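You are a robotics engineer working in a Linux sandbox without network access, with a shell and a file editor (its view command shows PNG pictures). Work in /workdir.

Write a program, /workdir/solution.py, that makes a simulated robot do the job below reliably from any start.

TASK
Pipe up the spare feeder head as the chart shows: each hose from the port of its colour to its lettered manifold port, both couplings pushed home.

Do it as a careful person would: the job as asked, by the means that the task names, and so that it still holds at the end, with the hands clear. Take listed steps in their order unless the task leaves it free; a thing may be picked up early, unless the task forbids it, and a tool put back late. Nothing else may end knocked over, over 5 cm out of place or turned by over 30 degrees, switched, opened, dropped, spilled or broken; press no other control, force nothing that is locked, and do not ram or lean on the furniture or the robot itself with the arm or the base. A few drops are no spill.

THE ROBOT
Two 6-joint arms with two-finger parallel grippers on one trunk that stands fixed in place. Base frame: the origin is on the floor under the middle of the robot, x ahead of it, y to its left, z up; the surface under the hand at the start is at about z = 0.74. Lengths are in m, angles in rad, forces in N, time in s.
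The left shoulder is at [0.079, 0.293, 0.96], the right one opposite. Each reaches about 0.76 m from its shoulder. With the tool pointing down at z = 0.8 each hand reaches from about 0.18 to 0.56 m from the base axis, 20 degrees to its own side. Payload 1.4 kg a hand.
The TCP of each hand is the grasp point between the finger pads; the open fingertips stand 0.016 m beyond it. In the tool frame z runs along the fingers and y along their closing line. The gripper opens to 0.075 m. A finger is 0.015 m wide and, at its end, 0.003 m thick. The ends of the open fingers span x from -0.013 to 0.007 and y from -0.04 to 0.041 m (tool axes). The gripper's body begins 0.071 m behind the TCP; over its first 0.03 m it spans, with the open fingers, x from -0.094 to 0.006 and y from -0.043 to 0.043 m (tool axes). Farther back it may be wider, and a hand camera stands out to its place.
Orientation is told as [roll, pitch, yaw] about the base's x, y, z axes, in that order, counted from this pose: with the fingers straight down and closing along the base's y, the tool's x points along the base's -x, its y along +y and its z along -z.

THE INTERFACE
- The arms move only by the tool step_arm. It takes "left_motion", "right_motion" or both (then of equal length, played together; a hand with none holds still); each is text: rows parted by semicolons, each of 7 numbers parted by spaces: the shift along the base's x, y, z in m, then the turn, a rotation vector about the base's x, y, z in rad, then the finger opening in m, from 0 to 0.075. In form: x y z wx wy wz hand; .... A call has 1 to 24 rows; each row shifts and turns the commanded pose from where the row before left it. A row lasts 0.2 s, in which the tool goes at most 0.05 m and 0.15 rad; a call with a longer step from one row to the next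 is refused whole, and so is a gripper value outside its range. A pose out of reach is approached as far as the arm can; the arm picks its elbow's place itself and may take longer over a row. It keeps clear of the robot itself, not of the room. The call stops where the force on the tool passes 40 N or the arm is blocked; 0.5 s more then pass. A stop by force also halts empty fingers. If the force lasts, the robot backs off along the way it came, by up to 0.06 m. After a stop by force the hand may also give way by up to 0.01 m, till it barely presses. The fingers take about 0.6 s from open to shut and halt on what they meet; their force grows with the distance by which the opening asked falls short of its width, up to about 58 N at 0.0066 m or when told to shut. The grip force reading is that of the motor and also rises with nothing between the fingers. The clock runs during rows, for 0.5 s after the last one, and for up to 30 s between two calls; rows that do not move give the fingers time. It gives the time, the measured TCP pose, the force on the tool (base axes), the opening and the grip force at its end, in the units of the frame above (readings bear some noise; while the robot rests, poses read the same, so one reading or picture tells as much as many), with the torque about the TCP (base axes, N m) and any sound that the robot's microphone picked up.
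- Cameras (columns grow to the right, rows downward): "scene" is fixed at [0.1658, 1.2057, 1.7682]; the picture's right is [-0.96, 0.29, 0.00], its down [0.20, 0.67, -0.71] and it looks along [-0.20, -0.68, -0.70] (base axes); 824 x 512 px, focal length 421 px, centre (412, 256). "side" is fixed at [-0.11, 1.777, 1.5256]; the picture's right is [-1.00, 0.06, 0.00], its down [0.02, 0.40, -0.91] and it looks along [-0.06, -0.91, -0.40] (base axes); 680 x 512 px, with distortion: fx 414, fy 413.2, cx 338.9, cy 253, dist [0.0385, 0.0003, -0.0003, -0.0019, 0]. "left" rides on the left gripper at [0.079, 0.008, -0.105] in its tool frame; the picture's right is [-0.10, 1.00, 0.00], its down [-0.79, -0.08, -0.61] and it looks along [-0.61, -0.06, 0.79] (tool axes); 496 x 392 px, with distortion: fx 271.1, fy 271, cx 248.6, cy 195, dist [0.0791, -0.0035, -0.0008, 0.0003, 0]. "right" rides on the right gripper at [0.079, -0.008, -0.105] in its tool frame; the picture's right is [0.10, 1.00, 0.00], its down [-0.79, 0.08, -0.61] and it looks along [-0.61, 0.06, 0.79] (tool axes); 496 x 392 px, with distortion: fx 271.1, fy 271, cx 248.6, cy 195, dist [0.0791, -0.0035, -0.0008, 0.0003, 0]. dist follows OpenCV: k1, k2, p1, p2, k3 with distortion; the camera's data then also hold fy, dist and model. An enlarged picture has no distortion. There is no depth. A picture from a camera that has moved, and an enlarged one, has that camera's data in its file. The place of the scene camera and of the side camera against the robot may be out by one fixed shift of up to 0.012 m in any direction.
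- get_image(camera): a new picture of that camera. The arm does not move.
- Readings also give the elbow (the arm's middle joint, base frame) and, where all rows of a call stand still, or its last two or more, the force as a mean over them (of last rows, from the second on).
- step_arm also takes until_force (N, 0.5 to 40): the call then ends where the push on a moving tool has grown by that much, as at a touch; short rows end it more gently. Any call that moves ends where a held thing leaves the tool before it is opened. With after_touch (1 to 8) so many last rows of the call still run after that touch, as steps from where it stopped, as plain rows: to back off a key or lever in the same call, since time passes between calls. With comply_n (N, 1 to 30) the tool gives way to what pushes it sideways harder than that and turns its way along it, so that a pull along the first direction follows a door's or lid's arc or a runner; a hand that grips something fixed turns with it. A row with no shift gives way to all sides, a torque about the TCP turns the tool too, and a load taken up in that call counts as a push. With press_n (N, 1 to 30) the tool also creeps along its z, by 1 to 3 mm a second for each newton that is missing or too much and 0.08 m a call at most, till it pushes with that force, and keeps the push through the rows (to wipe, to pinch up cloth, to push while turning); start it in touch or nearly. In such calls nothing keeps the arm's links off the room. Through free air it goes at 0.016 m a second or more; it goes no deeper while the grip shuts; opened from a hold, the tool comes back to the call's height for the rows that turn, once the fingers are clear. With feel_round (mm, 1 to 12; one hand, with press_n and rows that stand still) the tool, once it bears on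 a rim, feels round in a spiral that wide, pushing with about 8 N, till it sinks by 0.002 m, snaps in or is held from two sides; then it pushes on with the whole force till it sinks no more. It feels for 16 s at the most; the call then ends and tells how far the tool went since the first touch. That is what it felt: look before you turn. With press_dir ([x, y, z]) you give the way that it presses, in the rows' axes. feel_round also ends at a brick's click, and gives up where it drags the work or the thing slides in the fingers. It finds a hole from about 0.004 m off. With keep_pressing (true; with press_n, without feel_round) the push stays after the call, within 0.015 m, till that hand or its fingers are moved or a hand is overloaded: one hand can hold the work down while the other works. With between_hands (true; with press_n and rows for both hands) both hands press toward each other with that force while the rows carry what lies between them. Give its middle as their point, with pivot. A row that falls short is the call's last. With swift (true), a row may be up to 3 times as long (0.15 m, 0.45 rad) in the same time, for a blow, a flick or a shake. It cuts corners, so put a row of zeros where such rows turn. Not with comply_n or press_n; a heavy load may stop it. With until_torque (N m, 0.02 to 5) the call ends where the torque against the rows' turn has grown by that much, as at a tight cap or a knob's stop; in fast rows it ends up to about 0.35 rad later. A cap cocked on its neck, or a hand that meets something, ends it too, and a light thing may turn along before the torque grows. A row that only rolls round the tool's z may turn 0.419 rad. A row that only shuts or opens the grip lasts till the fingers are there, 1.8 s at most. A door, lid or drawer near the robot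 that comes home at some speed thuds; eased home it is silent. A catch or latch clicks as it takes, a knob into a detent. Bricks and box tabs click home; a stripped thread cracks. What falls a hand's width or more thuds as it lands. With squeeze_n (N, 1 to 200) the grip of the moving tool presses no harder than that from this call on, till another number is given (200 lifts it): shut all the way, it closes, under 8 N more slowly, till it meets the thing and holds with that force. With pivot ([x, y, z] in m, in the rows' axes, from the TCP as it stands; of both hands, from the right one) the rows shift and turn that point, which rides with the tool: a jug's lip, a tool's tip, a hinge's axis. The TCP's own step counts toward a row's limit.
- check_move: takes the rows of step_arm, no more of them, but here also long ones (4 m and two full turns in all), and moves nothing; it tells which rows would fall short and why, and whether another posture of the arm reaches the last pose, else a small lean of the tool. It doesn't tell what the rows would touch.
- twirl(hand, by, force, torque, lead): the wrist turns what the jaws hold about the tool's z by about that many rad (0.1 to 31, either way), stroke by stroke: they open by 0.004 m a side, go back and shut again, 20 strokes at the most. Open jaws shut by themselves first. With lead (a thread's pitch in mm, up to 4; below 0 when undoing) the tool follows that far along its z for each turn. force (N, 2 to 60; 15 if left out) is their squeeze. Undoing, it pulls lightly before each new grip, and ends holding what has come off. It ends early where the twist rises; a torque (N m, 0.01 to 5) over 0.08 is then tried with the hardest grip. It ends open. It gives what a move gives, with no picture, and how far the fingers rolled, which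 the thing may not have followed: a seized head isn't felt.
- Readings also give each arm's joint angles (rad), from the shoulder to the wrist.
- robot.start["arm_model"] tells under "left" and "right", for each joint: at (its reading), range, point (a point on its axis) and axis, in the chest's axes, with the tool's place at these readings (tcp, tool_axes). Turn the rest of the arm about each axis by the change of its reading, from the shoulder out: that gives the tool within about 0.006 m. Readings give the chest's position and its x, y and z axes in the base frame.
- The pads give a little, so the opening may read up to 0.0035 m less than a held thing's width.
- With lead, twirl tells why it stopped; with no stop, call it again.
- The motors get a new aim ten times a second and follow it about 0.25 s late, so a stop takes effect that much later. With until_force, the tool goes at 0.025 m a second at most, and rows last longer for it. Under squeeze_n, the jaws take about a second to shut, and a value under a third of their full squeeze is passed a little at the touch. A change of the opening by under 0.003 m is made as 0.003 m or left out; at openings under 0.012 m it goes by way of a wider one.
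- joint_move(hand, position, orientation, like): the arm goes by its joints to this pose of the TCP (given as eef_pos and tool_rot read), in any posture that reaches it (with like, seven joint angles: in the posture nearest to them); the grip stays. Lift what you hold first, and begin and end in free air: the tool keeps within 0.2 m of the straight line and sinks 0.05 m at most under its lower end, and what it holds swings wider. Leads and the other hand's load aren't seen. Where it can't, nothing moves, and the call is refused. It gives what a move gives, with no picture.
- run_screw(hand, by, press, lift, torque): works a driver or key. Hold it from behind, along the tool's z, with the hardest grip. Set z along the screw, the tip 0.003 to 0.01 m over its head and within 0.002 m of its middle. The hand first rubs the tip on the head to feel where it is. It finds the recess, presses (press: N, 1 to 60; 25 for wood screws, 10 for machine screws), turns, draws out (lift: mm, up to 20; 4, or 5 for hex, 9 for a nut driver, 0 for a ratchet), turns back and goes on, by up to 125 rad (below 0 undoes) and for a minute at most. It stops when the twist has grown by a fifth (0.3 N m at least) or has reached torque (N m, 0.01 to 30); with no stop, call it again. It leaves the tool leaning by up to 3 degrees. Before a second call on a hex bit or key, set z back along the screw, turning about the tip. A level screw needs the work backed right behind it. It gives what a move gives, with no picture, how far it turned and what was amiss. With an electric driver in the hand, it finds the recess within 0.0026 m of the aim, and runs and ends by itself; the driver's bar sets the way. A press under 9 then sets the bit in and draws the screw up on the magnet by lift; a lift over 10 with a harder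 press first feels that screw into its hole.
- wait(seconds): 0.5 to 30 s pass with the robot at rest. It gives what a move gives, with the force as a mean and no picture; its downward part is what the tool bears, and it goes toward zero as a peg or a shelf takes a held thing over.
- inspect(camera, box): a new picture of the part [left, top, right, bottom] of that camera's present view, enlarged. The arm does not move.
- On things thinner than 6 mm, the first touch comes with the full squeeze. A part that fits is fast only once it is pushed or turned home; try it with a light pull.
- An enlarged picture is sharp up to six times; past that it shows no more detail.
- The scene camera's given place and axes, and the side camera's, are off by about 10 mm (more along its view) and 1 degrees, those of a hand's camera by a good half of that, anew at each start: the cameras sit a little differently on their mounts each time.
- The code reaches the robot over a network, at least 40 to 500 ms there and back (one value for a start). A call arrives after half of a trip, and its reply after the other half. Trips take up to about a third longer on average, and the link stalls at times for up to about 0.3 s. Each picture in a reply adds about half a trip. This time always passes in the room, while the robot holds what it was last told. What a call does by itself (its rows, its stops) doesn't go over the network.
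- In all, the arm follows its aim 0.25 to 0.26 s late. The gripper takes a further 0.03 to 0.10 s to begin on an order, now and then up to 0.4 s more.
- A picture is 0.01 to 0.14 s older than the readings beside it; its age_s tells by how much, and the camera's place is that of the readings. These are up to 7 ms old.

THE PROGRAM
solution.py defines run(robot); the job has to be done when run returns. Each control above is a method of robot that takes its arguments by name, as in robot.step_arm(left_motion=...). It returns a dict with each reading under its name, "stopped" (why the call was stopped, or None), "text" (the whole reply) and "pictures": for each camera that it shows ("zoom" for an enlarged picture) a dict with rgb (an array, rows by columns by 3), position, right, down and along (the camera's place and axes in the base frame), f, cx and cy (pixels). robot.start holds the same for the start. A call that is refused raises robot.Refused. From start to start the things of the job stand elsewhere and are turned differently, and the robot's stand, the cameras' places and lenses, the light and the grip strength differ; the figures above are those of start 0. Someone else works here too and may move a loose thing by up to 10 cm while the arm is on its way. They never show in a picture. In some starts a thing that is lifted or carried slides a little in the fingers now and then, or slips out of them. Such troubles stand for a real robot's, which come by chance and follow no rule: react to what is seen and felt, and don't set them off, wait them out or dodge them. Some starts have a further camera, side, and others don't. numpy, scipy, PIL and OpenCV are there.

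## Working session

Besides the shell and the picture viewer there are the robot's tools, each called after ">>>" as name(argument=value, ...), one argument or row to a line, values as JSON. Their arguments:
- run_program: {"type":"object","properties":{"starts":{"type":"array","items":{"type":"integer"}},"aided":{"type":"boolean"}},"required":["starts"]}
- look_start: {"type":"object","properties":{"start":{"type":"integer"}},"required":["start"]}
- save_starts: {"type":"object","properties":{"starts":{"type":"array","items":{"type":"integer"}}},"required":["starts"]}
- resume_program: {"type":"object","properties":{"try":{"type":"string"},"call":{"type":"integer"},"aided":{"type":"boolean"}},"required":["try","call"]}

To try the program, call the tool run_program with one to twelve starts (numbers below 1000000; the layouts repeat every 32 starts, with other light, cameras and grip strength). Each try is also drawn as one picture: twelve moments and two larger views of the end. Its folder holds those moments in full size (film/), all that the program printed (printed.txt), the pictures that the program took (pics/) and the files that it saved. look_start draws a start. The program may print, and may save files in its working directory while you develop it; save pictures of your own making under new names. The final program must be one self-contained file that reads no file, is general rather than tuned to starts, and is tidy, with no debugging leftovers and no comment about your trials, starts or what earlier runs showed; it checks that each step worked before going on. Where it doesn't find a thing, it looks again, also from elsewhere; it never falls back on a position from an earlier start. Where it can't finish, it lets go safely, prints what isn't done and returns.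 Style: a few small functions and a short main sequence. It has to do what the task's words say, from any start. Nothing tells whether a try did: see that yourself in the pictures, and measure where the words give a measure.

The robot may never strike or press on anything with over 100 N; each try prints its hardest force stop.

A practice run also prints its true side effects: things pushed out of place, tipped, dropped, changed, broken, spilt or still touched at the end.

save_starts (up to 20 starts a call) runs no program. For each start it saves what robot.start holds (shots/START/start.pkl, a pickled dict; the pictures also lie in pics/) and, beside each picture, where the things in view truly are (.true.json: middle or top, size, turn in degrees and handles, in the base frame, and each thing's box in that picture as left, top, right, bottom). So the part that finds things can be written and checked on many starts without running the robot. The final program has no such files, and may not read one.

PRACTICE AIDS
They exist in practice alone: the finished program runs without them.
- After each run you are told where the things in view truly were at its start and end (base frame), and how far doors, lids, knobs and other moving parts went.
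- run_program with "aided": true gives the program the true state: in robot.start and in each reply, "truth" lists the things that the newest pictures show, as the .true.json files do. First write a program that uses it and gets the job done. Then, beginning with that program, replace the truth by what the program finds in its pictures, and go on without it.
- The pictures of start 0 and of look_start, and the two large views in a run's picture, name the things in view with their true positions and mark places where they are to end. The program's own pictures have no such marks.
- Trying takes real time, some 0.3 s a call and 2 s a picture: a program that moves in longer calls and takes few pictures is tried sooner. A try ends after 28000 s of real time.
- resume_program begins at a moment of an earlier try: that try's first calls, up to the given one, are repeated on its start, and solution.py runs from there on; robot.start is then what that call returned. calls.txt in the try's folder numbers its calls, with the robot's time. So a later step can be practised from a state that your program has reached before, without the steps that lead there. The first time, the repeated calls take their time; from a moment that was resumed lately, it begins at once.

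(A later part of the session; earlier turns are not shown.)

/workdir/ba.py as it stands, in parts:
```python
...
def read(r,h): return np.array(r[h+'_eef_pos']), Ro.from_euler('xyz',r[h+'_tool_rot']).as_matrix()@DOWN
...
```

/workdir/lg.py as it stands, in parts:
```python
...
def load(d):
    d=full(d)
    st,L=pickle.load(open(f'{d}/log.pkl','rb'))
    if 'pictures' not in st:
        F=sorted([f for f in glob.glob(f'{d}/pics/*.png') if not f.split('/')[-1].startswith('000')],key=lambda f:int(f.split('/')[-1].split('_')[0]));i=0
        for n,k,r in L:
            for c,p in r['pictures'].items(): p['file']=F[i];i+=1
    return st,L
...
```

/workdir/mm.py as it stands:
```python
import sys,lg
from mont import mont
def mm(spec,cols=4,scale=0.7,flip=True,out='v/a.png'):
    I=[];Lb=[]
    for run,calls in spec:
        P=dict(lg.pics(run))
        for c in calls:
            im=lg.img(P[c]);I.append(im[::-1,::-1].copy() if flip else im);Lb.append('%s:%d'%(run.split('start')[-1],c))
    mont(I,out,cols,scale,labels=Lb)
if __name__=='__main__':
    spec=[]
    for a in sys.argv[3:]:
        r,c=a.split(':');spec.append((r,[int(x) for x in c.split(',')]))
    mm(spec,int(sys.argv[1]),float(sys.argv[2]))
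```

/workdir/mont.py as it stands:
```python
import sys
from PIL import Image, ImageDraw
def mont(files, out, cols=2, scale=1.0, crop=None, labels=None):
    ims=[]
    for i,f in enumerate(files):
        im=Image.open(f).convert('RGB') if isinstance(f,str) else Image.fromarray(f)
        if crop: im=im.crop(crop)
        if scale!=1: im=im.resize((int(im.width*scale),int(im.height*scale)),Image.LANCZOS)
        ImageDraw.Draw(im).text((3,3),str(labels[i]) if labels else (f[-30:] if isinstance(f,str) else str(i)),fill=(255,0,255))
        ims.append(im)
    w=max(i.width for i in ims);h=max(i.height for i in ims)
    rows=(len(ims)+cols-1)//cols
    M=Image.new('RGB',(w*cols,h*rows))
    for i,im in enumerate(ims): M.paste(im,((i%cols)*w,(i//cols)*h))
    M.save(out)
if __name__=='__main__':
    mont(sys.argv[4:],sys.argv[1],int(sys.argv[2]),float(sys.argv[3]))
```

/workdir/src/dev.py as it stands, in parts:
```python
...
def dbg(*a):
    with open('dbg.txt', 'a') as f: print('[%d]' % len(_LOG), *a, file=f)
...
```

```bash
cd /workdir && python - <<'E'
import glob,re,numpy as np
A=[]
for d in sorted(glob.glob('runs/028_start*'),key=lambda d:int(d.split('start')[1])):
    L=open(d+'/dbg.txt').read().split('\n');col=None;first=False
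    for i,l in enumerate(L):
        if '] find' in l: col=l.split()[2];anch='[-1, 1]' in l and col!='red'
        if '] down' in l: dn=re.search(r'down \[(.*?)\]',l)[1].split()
        if '] picked' in l: first=True;w=l.split()[2]
        if '] sight fit' in l and first:
            first=False;m=re.search(r'\[(\d+)\] sight fit (\S+) hold \[(.*)\]',l);h=np.array(m[3].split(),float)
            ok='] at' in L[i+1];A.append((ok,float(m[2]),*h))
            if not ok: print(d[14:],m[1],col[0],'2' if anch else '1',m[2],h.round().astype(int),'w',w,'dn',np.array(dn,float).round().astype(int)[[0,1,2,4]])
A=np.array(A);print(len(A),A[:,0].sum());print(np.percentile(A[A[:,0]>0],[5,25,50,75,95],axis=0).round(2))
E
```

```text
0 81 r 1 0.67 [ 8  0 -2  1  0  0] w 0.016 dn [0 0 6 0]
0 175 w 1 0.57 [ 9  0 -2  0  0  1] w 0.0162 dn [-1 -2  6  0]
1 151 w 1 0.57 [ 7  0 -2  0  0  1] w 0.0161 dn [1 0 4 0]
1 227 w 2 0.54 [10  0  1 -1 -4  0] w 0.0159 dn [12 -2  2 -3]
1 292 y 1 0.62 [ 7  0 -1  1  0  0] w 0.0161 dn [ 0 -1  6  0]
3 212 r 1 0.54 [  0   0 -14  -3 -18   1] w 0.0167 dn [ 1  1 -1  0]
3 386 w 2 0.55 [11  0  1  1  2  0] w 0.016 dn [-1 -2  8  0]
3 599 y 1 0.64 [11  0  0  1  2  0] w 0.016 dn [ 0 -1  8  0]
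3 621 y 1 0.63 [11  0 -2 -4  2  0] w 0.0166 dn [-1 -1  6  0]
7 158 w 1 0.54 [9 0 0 0 2 0] w 0.0159 dn [0 0 8 0]
7 179 w 1 0.56 [ 9  0 -1  0  0  0] w 0.0159 dn [-1  0  5  0]
8 139 w 1 0.59 [9 0 0 0 2 0] w 0.016 dn [0 0 8 0]
8 295 y 1 0.67 [10  0 -1  0  3  0] w 0.016 dn [1 0 7 0]
8 317 y 1 0.65 [ 9  1  0 -7  2  0] w 0.0166 dn [-1  0  7  0]
8 337 y 1 0.65 [ 9  0 -2 -2  0  0] w 0.0162 dn [1 0 4 0]
8 416 y 2 0.68 [ 9  0 -5  1 -9  0] w 0.0162 dn [ 3 -1  0 -1]
8 441 y 2 0.56 [  0   0 -13  -5 -20   1] w 0.0162 dn [1 0 0 0]
8 588 b 2 0.67 [ 9  0 -2 -1  1  0] w 0.016 dn [ 0 -1  3  0]
8 674 g 2 0.65 [10  0 -2 -2  0  0] w 0.016 dn [0 0 4 0]
8 689 g 2 0.67 [ 9  0 -2 -6  0  0] w 0.0162 dn [0 0 5 0]
14 148 w 1 0.60 [10  0 -4  0 -9  0] w 0.016 dn [-1  1 -1  0]
14 421 g 2 0.55 [2 0 8 3 0 0] w 0.0164 dn [ 4  3  5 -2]
14 435 g 2 0.68 [ 7  0 -1  0  0  0] w 0.016 dn [ 0 -2  3  0]
14 450 g 2 0.63 [10  1  5 -3 -2  0] w 0.016 dn [ 7 -4  8 -2]
14 604 r 1 0.47 [  1   0 -13  10 -18   0] w 0.016 dn [4 0 1 0]
14 632 r 1 0.66 [ 8  0 -1  1  2  0] w 0.016 dn [0 0 7 0]
14 653 r 1 0.69 [10  0 -4 -8 -7  1] w 0.0164 dn [ 0 -2  5  0]
14 674 r 1 0.68 [ 8  0 -2  0  0  0] w 0.016 dn [0 0 4 0]
15 192 w 1 0.54 [9 0 0 1 2 0] w 0.016 dn [-1 -2  6  0]
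15 212 w 2 0.56 [ 9  0 -2  0  0  1] w 0.0159 dn [2 0 3 0]
15 233 w 2 0.58 [ 9  0 -2  2 -1  1] w 0.0159 dn [ 0 -1  5  0]
15 289 w 2 0.46 [-4 -5  0 27 -1  0] w 0.0164 dn [ 8  3  4 -2]
15 679 y 1 0.64 [11  0 -2  0  7  0] w 0.0159 dn [0 0 8 0]
18 170 w 1 0.55 [10  0 -2  2 -1  0] w 0.0162 dn [ 0 -1  9  0]
18 191 w 2 0.53 [ 7  0  0 -3  2  0] w 0.0164 dn [ 0 -2 12  0]
18 287 y 1 0.62 [7 0 0 1 2 0] w 0.016 dn [ 1 -1  9  0]
18 309 y 1 0.64 [ 7  0 -1  2 -1  0] w 0.016 dn [1 0 7 0]
18 330 y 1 0.63 [  7   1  -2 -10  -1   1] w 0.0167 dn [0 0 7 0]
18 393 y 2 0.45 [  8   3  -8 -20  -8   2] w 0.0161 dn [15 -3  5 -4]
18 455 y 2 0.62 [13  0 -7 -3  1  0] w 0.0167 dn [-1 -1  2  0]
18 477 y 2 0.53 [ 8 -2 -1 16 12  1] w 0.0161 dn [-1  0  8  0]
18 559 b 1 0.53 [ -1   0 -13   9 -18   1] w 0.0161 dn [1 0 6 0]
18 581 b 1 0.62 [ 8  0 -2 -1 -2  1] w 0.0161 dn [0 0 7 0]
18 690 g 2 0.64 [ 8  0  6  1 -4  1] w 0.0158 dn [12 -2  8 -4]
19 247 y 1 0.60 [9 0 0 1 0 0] w 0.0162 dn [0 0 8 0]
19 299 y 1 0.60 [8 0 0 1 1 0] w 0.016 dn [ 0 -1  7  0]
19 506 b 2 0.67 [ 8  0 -2  0 -6 -1] w 0.0162 dn [0 0 9 0]
22 186 w 2 0.44 [ -3  -1 -10   6 -18   1] w 0.0162 dn [-1 -1  1  0]
22 206 w 1 0.60 [ 8  0 -2  1  4  0] w 0.0158 dn [-1  0  2  0]
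22 266 w 2 0.48 [ 6  0 -8  2 -5  1] w 0.0162 dn [-1  1  1  0]
22 430 b 2 0.39 [  5   2  -3 -28   8   2] w 0.0162 dn [12 -4  4 -4]
22 527 g 2 0.67 [ 8 -2  2 11 -2  0] w 0.0165 dn [ 4 -5  3 -1]
22 657 w 2 0.54 [ 9  0 -2 -2  5  1] w 0.0162 dn [ 2 -1  1  0]
22 673 w 2 0.55 [ 8  0 -6 -8  5  0] w 0.0165 dn [-1  0  2  0]
22 700 w 2 0.57 [ 6  0 -1  0  0  0] w 0.0158 dn [-2  0  2  0]
26 64 r 1 0.70 [ 7  0 -2  0  0  0] w 0.0159 dn [0 1 4 0]
26 407 b 2 0.39 [  6   2  -1 -24   9   2] w 0.0155 dn [13 -2  6 -3]
30 292 y 2 0.64 [ 8  0 -4  7  6  0] w 0.0166 dn [0 1 1 0]
30 306 y 2 0.63 [ 9  0 -3  5  6  0] w 0.0162 dn [0 1 1 0]
30 320 y 2 0.64 [ 7  0 -2  5  8  0] w 0.0162 dn [-1  1  2  0]
30 334 y 2 0.66 [ 7  0 -3  2  7  0] w 0.0158 dn [-1  1  2  0]
30 348 y 2 0.65 [ 8  0 -3  3  7  0] w 0.0162 dn [0 1 1 0]
30 374 y 2 0.55 [ 8  0 -2 -3 11  0] w 0.0169 dn [1 0 1 0]
186 123.0
[[ 1.    0.57 -0.76 -1.59 -3.09 -9.78 -3.69 -0.49]
 [ 1.    0.63  0.7  -0.35 -1.85 -0.65 -0.5   0.  ]
 [ 1.    0.65  2.7  -0.1  -1.4   0.   -0.2   0.3 ]
 [ 1.    0.68  4.85  0.25 -0.8   0.95  0.4   0.6 ]
 [ 1.    0.7   6.59  1.28  2.06 11.35  3.3   1.2 ]]
```

```bash
cd /workdir && (for s in 0 3 8 15 19 26; do LEAN=1 python mkds.py 028_start$s; done > /tmp/ds0.txt 2>&1 &) ; cat stops.py | head -20; python stops.py 028_start{0,1,3,7,8,14,15,18,19,22,26,30} | cut -c1-200 | grep -v -i -e snap | head -70
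```

```text
import lg,sys
for run in sys.argv[1:]:
    st,L=lg.load(run);out=[]
    for i,(n,k,r) in enumerate(L):
        s=r.get('stopped');h=r.get('heard')
        if (s and 'until_force' not in k) or (h and 'snap' not in str(h)):
            side='left' if 'left_motion' in k else 'right'
            out.append('%d %s %s %s|%s'%(i+1,side[0],[round(v,2) for v in r[side+'_eef_pos']],str(s).split(':')[1][:28] if s else '',h or ''))
    print(run,'; '.join(out))
028_start0 184 l [0.42, 0.18, 1.01]  the held thing left the too|thud; 264 l [0.39, 0.12, 0.79] |pop; 492 l [0.34, 0.42, 0.84] |pop
028_start1 424 l [0.29, 0.03, 0.76] |pop; 529 l [0.45, 0.36, 0.79]  the arm was blocked; the co|; 536 l [0.45, 0.31, 0.79]  the arm was blocked; the co|; 543 l [0.45, 0.26, 0.79]  the arm was blocked;
028_start3 102 l [0.41, 0.26, 0.79] |pop; 103 l [0.42, 0.24, 1.27]  the held thing left the too|thud, thud; 273 l [0.39, 0.04, 0.78] |pop; 319 l [0.39, 0.04, 0.78] |pop; 441 l [0.39, 0.31, 0.79] |pop;
028_start7 471 l [0.45, 0.36, 0.79]  the arm was blocked; the co|; 478 l [0.45, 0.31, 0.79]  the arm was blocked; the co|; 485 l [0.45, 0.26, 0.79]  the arm was blocked; the co|; 492 l [0.45, 0.22, 0.
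028_start8 199 l [0.45, 0.31, 0.79]  the arm was blocked; the co|; 376 l [0.39, 0.35, 0.85] |thud; 470 l [0.39, 0.35, 0.78] |pop; 513 l [0.45, 0.35, 0.78]  the arm was blocked; the co|; 515 l [0.45, 0
028_start14 193 l [0.3, 0.29, 0.76] |pop; 483 l [0.45, 0.36, 0.79]  the arm was blocked; the co|; 490 l [0.45, 0.31, 0.79]  the arm was blocked; the co|; 502 l [0.45, 0.22, 0.79]  the arm was blocked;
028_start15 117 l [0.27, 0.22, 0.98] |thud; 530 l [0.39, 0.12, 0.79] |pop
028_start18 422 l [0.27, 0.24, 0.97] |thud; 436 l [0.44, 0.36, 0.8]  the force on the tool passe|; 437 l [0.44, 0.36, 0.81]  the force on the tool passe|; 450 l [0.32, 0.23, 1.22] |pop
028_start19 470 l [0.44, 0.17, 0.8]  the force on the tool passe|; 471 l [0.44, 0.17, 0.81]  the force on the tool passe|; 482 l [0.39, 0.05, 1.24] |pop; 655 l [0.45, 0.36, 0.79]  the arm was blocked;
028_start22 281 l [0.39, 0.31, 0.79] |pop; 560 l [0.45, 0.36, 0.8]  the arm was blocked; the co|; 567 l [0.45, 0.31, 0.8]  the arm was blocked; the co|; 574 l [0.45, 0.26, 0.8]  the arm was blocked; t
028_start30 90 l [0.44, 0.13, 0.8]  the force on the tool passe|; 91 l [0.44, 0.13, 0.81]  the force on the tool passe|; 104 l [0.41, 0.15, 1.24] |pop; 355 l [0.44, 0.32, 0.8]  the force on the tool p
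```

```bash
cd /workdir && python - <<'E'
import glob,re,numpy as np
np.set_printoptions(precision=2,suppress=True,linewidth=200)
A=[]
for d in sorted(glob.glob('runs/028_start*'),key=lambda d:int(d.split('start')[1])):
    L=open(d+'/dbg.txt').read().split('\n');first=False;dn=[]
    for i,l in enumerate(L):
        if '] close' in l and 'None' not in l: dn=[];m=re.search(r'\[\s*(\S+)\s+(\S+)\s*\] h(\S+)',l);pos=[float(m[k]) for k in (1,2,3)]
        if '] down' in l: dn.append(np.array(re.search(r'down \[(.*?)\]',l)[1].split(),float))
        if '] picked' in l: first=True
        if '] sight fit' in l and first:
            first=False;m=re.search(r'\[(\d+)\] sight fit (\S+) hold \[(.*)\]',l);h=np.array(m[3].split(),float)
            a=np.radians(pos[2]);al=dn[-1][0]*np.cos(a)+dn[-1][1]*np.sin(a)
            A.append((int(d[14:]),int(m[1]),*pos,dn[0][2],dn[-1][2],al,float(m[2]),h[0],h[2],h[4]))
A=np.array(A);g=(A[:,8]>0.5)&(abs(A[:,11])<4)&(abs(A[:,7])<4)
X=np.c_[np.ones(len(A)),A[:,6],A[:,7]];c=np.linalg.lstsq(X[g],A[g,9],rcond=None)[0];print(g.sum(),c,(X@c-A[:,9])[g].std(),A[g,9].std())
X2=np.c_[X,A[:,2]-0.4];c=np.linalg.lstsq(X2[g],A[g,9],rcond=None)[0];print(c,(X2@c-A[:,9])[g].std())
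print('dz by x',[(x,A[g&(abs(A[:,2]-x)<0.04),6].mean().round(1),A[g&(abs(A[:,2]-x)<0.04),6].std().round(1),A[g&(abs(A[:,2]-x)<0.04),9].mean().round(1)) for x in (0.32,0.4,0.48,0.56)])
print('first-second down',np.percentile((A[:,5]-A[:,6])[A[:,5]!=A[:,6]],[10,50,90]))
print(A[abs(A[:,7])>=4]);print(A[A[:,11]<-8])
E
```

```text
144 [1.64 0.87 0.45] 2.2827452102793253 3.3138893982257223
[  1.56   0.84   0.36 -11.55] 2.1645648871198144
dz by x [(0.32, np.float64(3.3), np.float64(2.9), np.float64(5.5)), (0.4, np.float64(2.1), np.float64(2.4), np.float64(3.3)), (0.48, np.float64(2.6), np.float64(3.1), np.float64(3.0)), (0.56, np.float64(2.6), np.float64(1.0), np.float64(4.1))]
first-second down [-0.42  0.1   0.62]
[[  1.   227.     0.39   0.28  37.     1.9    1.9    8.32   0.54  10.3    0.7   -3.9 ]
 [  8.   186.     0.4    0.27  40.     1.9    1.9    8.84   0.59   5.3    5.7   -2.5 ]
 [ 14.   450.     0.35  -0.06 -55.     8.     7.7    7.51   0.63  10.3    4.6   -2.5 ]
 [ 15.   289.     0.39   0.26  38.     4.1    4.1    8.21   0.46  -4.4    0.3   -1.  ]
 [ 18.   690.     0.39  -0.07 -40.    10.3    7.7   10.57   0.64   7.9    5.8   -3.5 ]
 [ 22.   430.     0.38   0.03 -42.     7.     4.2   11.95   0.39   4.9   -2.6    7.5 ]
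 [ 22.   527.     0.39  -0.08 -47.     3.3    3.3    5.97   0.67   8.5    1.8   -2.  ]
 [ 26.   407.     0.45   0.1  -43.     5.5    5.5   10.78   0.39   5.7   -1.     9.  ]]
[[   0.    426.      0.34    0.3    24.      0.8     0.8    -0.3     0.57    6.2    -7.    -16.  ]
 [   3.    212.      0.35    0.23  -92.     -1.1    -1.1    -1.22    0.54   -0.3   -13.7   -18.5 ]
 [   3.    518.      0.37    0.11  -53.      0.1     0.1     0.38    0.55   -1.4    -5.2   -12.  ]
 [   8.    416.      0.37    0.2   -20.     -0.3    -0.3     3.14    0.68    8.9    -4.6    -8.9 ]
 [   8.    441.      0.32    0.25  -49.     -0.4    -0.4     0.38    0.56   -0.1   -13.2   -20.1 ]
 [  14.    148.      0.37    0.3   -27.     -0.8    -0.8    -1.12    0.6     9.5    -4.5    -9.3 ]
 [  14.    604.      0.34    0.13   21.      0.7     0.7     3.53    0.47    0.8   -13.3   -17.8 ]
 [  18.    498.      0.28   -0.03 -123.      5.      5.1     1.11    0.63    6.     -6.9   -15.  ]
 [  18.    559.      0.38   -0.1     8.      6.2     6.4     0.52    0.53   -0.9   -13.3   -18.  ]
 [  19.    554.      0.34   -0.01  -41.      3.2     3.2     1.46    0.64    4.9    -6.    -13.3 ]
 [  22.    186.      0.35    0.3   -51.      1.4     1.4     0.35    0.44   -3.3    -9.6   -18.2 ]]
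```

```bash
cd /workdir && python mm.py 5 0.6 028_start3:212 028_start8:441,416 028_start14:604,148 028_start18:559,393 028_start22:186,430,266 028_start26:407 028_start15:289 028_start0:426 028_start19:554 028_start1:227; cat /tmp/ds0.txt
```

```text
(no output)
```

View /workdir/v/a.png

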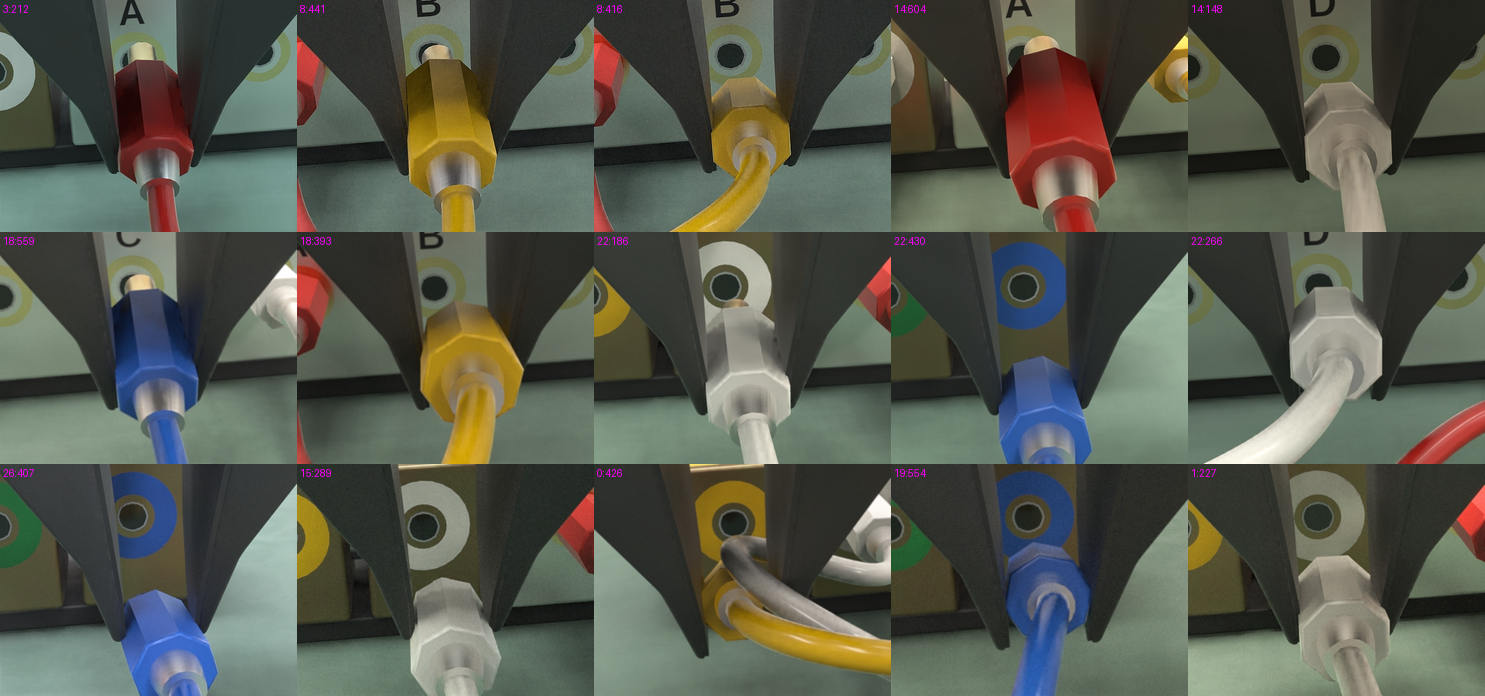

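```bash
cd /workdir && cat > cl.py <<'E'
import lg,sys,numpy as np
st,L=lg.load(sys.argv[1]);side=sys.argv[4] if len(sys.argv)>4 else 'left'
for i in range(int(sys.argv[2])-1,int(sys.argv[3])):
    n,k,r=L[i]
    if side+'_eef_pos' not in r: print(i+1,n);continue
    rows=[x for x in k.get(side+'_motion','').split(';') if x]
    tot=np.array([x.split() for x in rows],float)[:,:3].sum(0) if rows else 0
    print(i+1,len(rows),np.round(tot,3),np.round(r[side+'_eef_pos'],3),np.degrees(r[side+'_tool_rot']).round(),np.round(r[side+'_force']),r[side+'_width'],np.round(r[side+'_joint angles'],2)[[0,1,3,4,5,6]],str(r['stopped'] or '')[:60],r.get('heard') or '')
E
python cl.py 028_start22 419 427; python cl.py 028_start26 396 404; python cl.py 028_start1 216 224;  python mm.py 3 1 028_start22:420 028_start26:397 028_start1:217 028_start18:680 028_start15:279 028_start14:440; cat /tmp/ds0.txt
```

```text
419 get_image
420 11 [ 0.013  0.045 -0.123] [0.328 0.043 0.86 ] [ 17. -33. -49.] [-1. -0.  0.] 0.034 [0.9  0.19 2.21 0.17 1.88 0.03]  
421 get_image
422 10 [ 0.062 -0.022 -0.06 ] [0.392 0.02  0.8  ] [ 18. -34. -52.] [-1. -0.  2.] 0.034 [ 0.8   0.52  2.05 -0.04  1.82 -0.09]  
423 7 [-0.002  0.    -0.02 ] [0.394 0.017 0.785] [ 18. -34. -52.] [-1.  1.  4.] 0.034 [ 0.8   0.56  2.06 -0.11  1.82 -0.09]  
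424 10 [ 0.    0.   -0.02] [0.399 0.016 0.778] [ 20. -35. -53.] [-3.  1.  5.] 0.034 [ 0.81  0.59  2.07 -0.17  1.84 -0.1 ] stopped in row 9 (left hand): the force on the tool changed  
425 10 [ 0.    0.   -0.02] [0.402 0.016 0.775] [ 21. -36. -53.] [-3.  0.  6.] 0.034 [ 0.81  0.6   2.07 -0.19  1.86 -0.1 ] stopped in row 6 (left hand): the force on the tool changed  
426 1 [ 0.     0.    -0.002] [0.402 0.016 0.774] [ 21. -36. -53.] [-4.  1.  7.] 0.034 [ 0.81  0.61  2.07 -0.2   1.86 -0.1 ]  
427 2 [0. 0. 0.] [0.404 0.018 0.775] [ 22. -36. -54.] [-3.  1.  7.] 0.0162 [ 0.81  0.61  2.07 -0.2   1.87 -0.11]  
396 14 [-0.118 -0.164  0.095] [0.382 0.107 0.946] [ -0.   3. -17.] [-1.  1. -1.] 0.0239 [0.51 0.65 1.11 1.44 1.56 0.22]  
397 get_image
398 14 [ 0.001  0.042 -0.104] [0.381 0.149 0.843] [ 11. -26. -42.] [0. 0. 0.] 0.0339 [ 0.51  0.21  2.21  0.25  1.66 -0.2 ]  
399 get_image
400 10 [ 0.064 -0.021 -0.062] [0.446 0.129 0.781] [ 12. -26. -46.] [-1.  1.  1.] 0.0339 [ 0.47  0.56  2.01  0.08  1.62 -0.3 ]  
401 7 [-0.002 -0.002 -0.02 ] [0.45  0.125 0.764] [ 13. -28. -46.] [-2.  1.  4.] 0.034 [ 0.47  0.61  2.02 -0.01  1.63 -0.3 ]  
402 10 [ 0.    0.   -0.02] [0.457 0.126 0.756] [ 14. -29. -47.] [-4.  0.  4.] 0.0338 [ 0.47  0.64  2.02 -0.08  1.64 -0.31] stopped in row 9 (left hand): the force on the tool changed  
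403 1 [ 0.     0.    -0.002] [0.457 0.126 0.755] [ 14. -29. -47.] [-4.  0.  6.] 0.0338 [ 0.47  0.64  2.02 -0.08  1.64 -0.31]  
404 2 [0. 0. 0.] [0.46  0.127 0.757] [ 15. -29. -47.] [-2.  1.  6.] 0.0155 [ 0.47  0.64  2.02 -0.09  1.65 -0.3 ]  
216 14 [0.022 0.024 0.132] [0.348 0.278 0.982] [-1. -1. -0.] [-1.  1. -0.] 0.024 [0.06 0.21 1.58 1.33 1.55 0.05]  
217 get_image
218 14 [-0.022 -0.021 -0.131] [0.324 0.256 0.852] [-16. -28.  45.] [0. 0. 1.] 0.034 [ 0.18 -0.22  2.62  0.22  1.79  0.84]  
219 get_image
220 10 [ 0.064  0.022 -0.062] [0.388 0.28  0.79 ] [-16. -28.  46.] [ 0. -0.  0.] 0.034 [ 0.06  0.23  2.5  -0.13  1.74  0.75]  
221 7 [ 0.    -0.002 -0.021] [0.393 0.277 0.77 ] [-17. -29.  46.] [-0. -0.  3.] 0.034 [ 0.06  0.32  2.52 -0.26  1.74  0.74]  
222 10 [ 0.    0.   -0.02] [0.4   0.276 0.762] [-18. -30.  47.] [-2.  1.  3.] 0.0339 [ 0.07  0.38  2.53 -0.35  1.74  0.74] stopped in row 8 (left hand): the force on the tool changed  
223 1 [ 0.     0.    -0.002] [0.399 0.275 0.76 ] [-18. -30.  46.] [-6.  1. 11.] 0.0339 [ 0.07  0.38  2.53 -0.35  1.74  0.74]  
224 2 [0. 0. 0.] [0.404 0.275 0.763] [-19. -31.  47.] [-1. -0.  5.] 0.0159 [ 0.07  0.38  2.52 -0.36  1.74  0.74]  Traceback (most recent call last):
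  File "/workdir/mm.py", line 14, in <module>
    mm(spec,int(sys.argv[1]),float(sys.argv[2]))
    ~~^^^^^^^^^^^^^^^^^^^^^^^^^^^^^^^^^^^^^^^^^^
  File "/workdir/mm.py", line 8, in mm
    im=lg.img(P[c]);I.append(im[::-1,::-1].copy() if flip else im);Lb.append('%s:%d'%(run.split('start')[-1],c))
              ~^^^
KeyError: 420
```

```bash
cd /workdir && cat > fl.sh <<'E'
#!/bin/sh
# compact log: fl.sh RUN [lo hi]
grep -v -e cand -e " push " -e sighting -e eased -e " down \[" -e "\] at " -e "\] gap" -e chart -e "\] picked" -e "\] close [LR]" -e "\] landings" -e regrip runs/$1/dbg.txt | sed -e 's/np.float64//g' -e 's/ t\(88\|89\|90\|91\|92\))/)/g' -e 's/0\.\([0-9]\)/.\1/g' -e 's/z\[[^]]*\] //' -e 's/side//' -e 's/  */ /g' -e 's/\(find [a-z]*\) \[[^]]*\]/\1/' -e 's/ \(left\|right\) \[[^]]*\]//' -e 's/\[ /[/g' -e 's/\. / /g' | awk -F'[][]' -v lo=${2:-0} -v hi=${3:-9999} '$2>=lo && $2<=hi' | cut -c1-150
E
./fl.sh 028_start3 50 356; ./fl.sh 028_start30 50 140; ./fl.sh 028_start19 386 490; cat /tmp/ds0.txt
```

```text
[51] find red L c1.70 s.270 [.556 .436] h116 +1 (.632 .388 8 h39) (.670 .342 8 h39)
[57] spot [-.05 .25 -.03] 28.0 .06
[61] set down True .0047 None (.431 .434 9 h40) (.487 .437 9 h56)
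[65] find red L c.52 s.025 [.431 .417] h40 -1 PLUG (.431 .434 9 h40) (.487 .437 8 h55)
[71] spread .75 [.3911 .0768]
[77] sight fit .68 hold [-.1 .1 -2.6 -.3 -4.1 .7]
[94] find red None (.467 .262 40 h0) (.532 .150 33 h30 t17)
[96] find red None (.467 .262 40 h0) (.532 .150 33 h30 t17)
[98] find red None (.467 .262 40 h0) (.532 .150 33 h30 t17)
[102] unplugged .0158 pop None
[102] spot [-.08 .16 -.03] 13.0 .14
[103] set down False .0 stopped in row 22 (left hand): the held thing left the tool; the commanded pose is now the measured (.686 .174 9 h-100) (.584 
[107] find red None (.688 .187 15 h4 t59) (.593 .069 9 h-24 t86)
[109] find red None (.688 .187 15 h4 t59) (.593 .069 9 h-24 t86)
[111] find red L c1.74 s.108 [.666 .252] h-48 +1 (.688 .187 15 h4 t59) (.593 .069 9 h-24 t86)
[113] close None
[115] find red L c1.62 s.090 [.665 .196] h-87 -1 (.688 .187 15 h4 t59) (.593 .069 9 h-24 t86)
[122] bad width .0 None
[126] find red L c2.22 s.198 [.585 .272] h20 -1 (.686 .175 17 h-6 t56) (.594 .069 9 h-25 t86)
[132] spot [.01 .28 -.03] -2.0 .0
[136] set down True .0047 None (.443 .396 12 h31 t68) (.351 .266 8 h-1)
[140] find red L c.01 s.025 [.429 .381] h42 +1 PLUG (.430 .397 12 h23 t68) (.351 .265 8 h0)
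[146] spread .75 [.3961 .2092]
[152] sight fit .59 hold [-1.5 1.4 -3 9 4.1 -2.2]
[162] sight fit .53 hold [-.7 1.4 -3.6 8.5 3.7 -1.6]
[172] sight fit .54 hold [-4.6 .2 -7.8 1.2 -7.2 .2]
[182] sight fit .56 hold [-2.8 .6 -6.3 5.1 -3 .5]
[192] sight fit .59 hold [2.6 .5 -8.5 4.5 -2.7 .5]
[192] spot [-.08 .1 -.03] -17.0 .11
[196] set down True .0167 None (.392 .276 21 h-27 t66) (.425 .392 17 h110 t111)
[200] find red L c.09 s.025 [.349 .241] h-90 -1 PLUG (.342 .228 14 h94 t110) (.426 .382 9 h131)
[206] spread 1.0 [.3804 .0585]
[212] sight fit .54 hold [-.3 -.5 -13.7 -3.3 -18.5 1.1]
[212] spot [-.08 -.17 -.03] 28.0 .2
[216] set down True .0164 None (.378 -.007 21 h-148 t113) (.298 -.135 -235 h-16 t47)
[220] find red L c1.04 s.054 [.34 -.078] h55 +1 (.350 -.030 9 h83) (.261 -.080 -266 h-54 t51)
[227] spot [-.08 -.02 -.03] -17.0 .27
[232] set down True .0047 None (.389 .163 16 h-12) (.452 .172 9 h28)
[236] find red L c.01 s.025 [.427 .143] h20 +1 PLUG (.449 .211 13 h5 t67) (.438 .158 8 h26)
[242] spread 1.0 [.3868 .2283]
[248] sight fit .70 hold [1.7 .2 -1.1 -.6 .1 .7]
[265] find red None (.466 .210 13 h53 t67) (.467 .032 40 h0)
[267] find red None (.466 .210 13 h53 t67) (.467 .032 40 h0)
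[269] find red None (.466 .210 13 h53 t67) (.467 .032 40 h0)
[273] unplugged .016 pop None
[273] spot [-.14 .1 -.03] -47.0 .36
[277] set down True .016 None (.507 .388 15 h2 t62) (.332 .281 16 h-46 t86)
[281] find red L c.00 s.025 [.33 .29] h-49 +1 PLUG (.507 .388 14 h2 t62) (.334 .282 9 h-43)
[287] spread .5 [.4054 .1901]
[293] sight fit .70 hold [.7 0 -.7 -.5 1.1 0 ]
[311] find red None (.547 .278 24 h75 t41) (.467 .033 40 h0)
[313] find red None (.547 .278 24 h75 t41) (.467 .033 40 h0)
[315] find red None (.547 .278 24 h75 t41) (.467 .033 40 h0)
[319] unplugged .016 pop None
[319] spot [-.14 -.08 -.03] -47.0 .39
[323] set down True .016 None (.542 .257 32 h27 t28) (.330 .105 19 h-47)
[327] find red L c.00 s.025 [.33 .115] h-50 +1 PLUG (.543 .261 32 h26 t27) (.338 .108 8 h-46)
[333] spread .75 [.3961 .2092]
[339] sight fit .70 hold [2.8 .2 -1.3 -.1 .6 -.1]
[356] find white R c1.10 s.025 [.476 -.293] h-0 +1 (.501 -.219 8 h-2) (.499 -.279 8 h-2)
[53] find red L c.11 s.025 [.525 .549] h-24 +1 PLUG (.576 .587 8 h-26) (.550 .533 8 h-26)
[59] spread .75 [.3799 .3185]
[65] sight fit .70 hold [2.4 .4 -1.5 -.3 -.2 .2]
[82] find red None (.543 .352 63 h19 t77) (.467 .133 40 h-1)
[84] find red None (.543 .352 63 h19 t77) (.467 .133 40 h-1)
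[86] find red None (.543 .352 63 h19 t77) (.467 .133 40 h-1)
[90] unplugged .0158 None stopped in row 14 (left hand): the force on the tool passed its limit at 40 N (the readings are from after the stop); the co
[90] spot [-.08 .1 -.03] -29.0 .3
[91] set down False .0 stopped in row 3 (left hand): the force on the tool passed its limit at 40 N (the readings are from (.536 .328 72 h9 t87) (.460
[95] find red None (.536 .328 72 h9 t87) (.460 .135 39 h-7 t93)
[97] find red L c1.07 s.090 [.377 .171] h-43 +1 (.536 .328 72 h9 t87) (.460 .135 39 h-7 t93)
[103] spot [-.14 -.23 -.03] -59.0 .23
[107] set down True .0043 None (.428 .117 9 h-40) (.346 .057 13 h-43 t68)
[111] find red L c.00 s.025 [.329 .073] h-42 +1 PLUG (.428 .117 8 h-40) (.350 .056 9 h-40 t86)
[117] spread 1.0 [.3697 .3371]
[123] sight fit .71 hold [1.9 .3 -2.9 -.2 -3.7 .2]
[139] find red L c.14 s.025 [.42 .298] h27 -1 PLUG (.444 .299 8 h26) (.467 .133 40 h0)
[386] find blue L c.80 s.025 [.628 .099] h-80 -1 PLUG (.642 .100 8 h-82) (.583 .091 8 h-82)
[393] spread 1.0 [.3632 -.0379]
[399] sight fit .57 hold [6.7 -2.4 2.1 1.9 .1 .2]
[416] find blue None (.467 .172 40 h0) (.409 .031 8 h-35)
[418] find blue None (.467 .172 40 h0) (.409 .031 8 h-35)
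[421] find blue L c1.02 s.025 [.375 .026] h-30 +1 PLUG (.467 .172 40 h0) (.409 .031 8 h-35)
[424] close None
[426] find blue None (.467 .172 40 h0) (.409 .031 8 h-35)
[428] find blue None (.467 .172 40 h0) (.409 .031 8 h-35)
[430] find blue L c1.10 s.054 [.357 .044] h-40 +1 (.467 .172 40 h0) (.409 .031 8 h-35)
[437] spot [-.16 -.22 -.03] -76.0 .32
[438] set down True .0039 None (.467 .172 40 h0) (.366 -.018 10 h115 t86)
[442] find blue None (.467 .172 40 h0) (.397 .006 8 h-44)
[444] find blue None (.467 .172 40 h0) (.397 .006 8 h-44)
[447] find blue L c.34 s.025 [.365 .002] h-37 +1 PLUG (.467 .172 40 h0) (.397 .006 8 h-44)
[450] close None
[452] find blue None (.467 .172 40 h0) (.397 .006 8 h-44)
[454] find blue None (.467 .172 40 h0) (.397 .006 8 h-44)
[457] find blue L c1.00 s.054 [.348 .021] h-41 +1 (.467 .172 40 h0) (.397 .006 8 h-44)
[460] close None
[462] find blue None (.467 .172 40 h0) (.397 .006 8 h-44)
[464] find blue None (.467 .172 40 h0) (.397 .006 8 h-44)
[466] find blue None (.467 .172 40 h0) (.397 .006 8 h-44)
[470] unplugged .016 None stopped in row 13 (left hand): the force on the tool passed its limit at 42 N (the readings are from after the stop); the co
[470] spot [-.05 .28 -.03] -1.0 .23
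[471] set down False .0 stopped in row 3 (left hand): the force on the tool passed its limit at 43 N (the readings are from (.459 .173 38 h-1 t96) (.4
[475] find blue L c1.00 s.054 [.37 .047] h-37 +1 (.459 .173 38 h-1 t96) (.420 .036 8 h-31)
[481] spot [-.11 -.41 -.03] -61.0 .21
[485] set down True .005 None (.504 -.094 9 h-21) (.362 -.224 9 h-61)
```

```bash
cd /workdir && ls && ps aux | grep -E "python" | head; cat /tmp/ds0.txt; wc -l src/*.py
```

```text
F14.pkl
F21.pkl
F8.pkl
G14.pkl
G21.pkl
G8.pkl
ba.py
ba14.pkl
ba21.pkl
ba8.pkl
build.sh
cl.py
devbase.py
ds
dsl.py
ev.py
ev2.py
exp.py
exp1.py
exp_cal.py
exp_lay.py
exp_push.py
exp_survey.py
fit1.py
fit2.py
fl.sh
geo1.py
geo2.py
kin.py
lay.py
lay2.py
lg.py
mk.py
mkdata.py
mkds.py
mm.py
mont.py
mos.py
off.py
old
pics
recal.py
replay.txt
rp.py
runs
shots
sm.py
snap.py
solution.py
src
st.py
start0
stops.py
t1.py
t10.py
t11.py
t12.py
t13.py
t14.py
t15.py
t16.py
t17.py
t18.py
t19.py
t2.py
t20.py
t21.py
t22.py
t3.py
t4.py
t5.py
t6.py
t7.py
t8.py
t9.py
v
agent     7216  0.0  0.0   4320  2664 ?        S    12:02   0:00 grep -E python
028_start0 70
   56 src/dev.py
  262 src/p1_core.py
  273 src/p2_head.py
   79 src/p3_fit.py
  165 src/p4_see.py
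  194 src/p5_grasp.py
  370 src/p6_job.py
 1399 total
```

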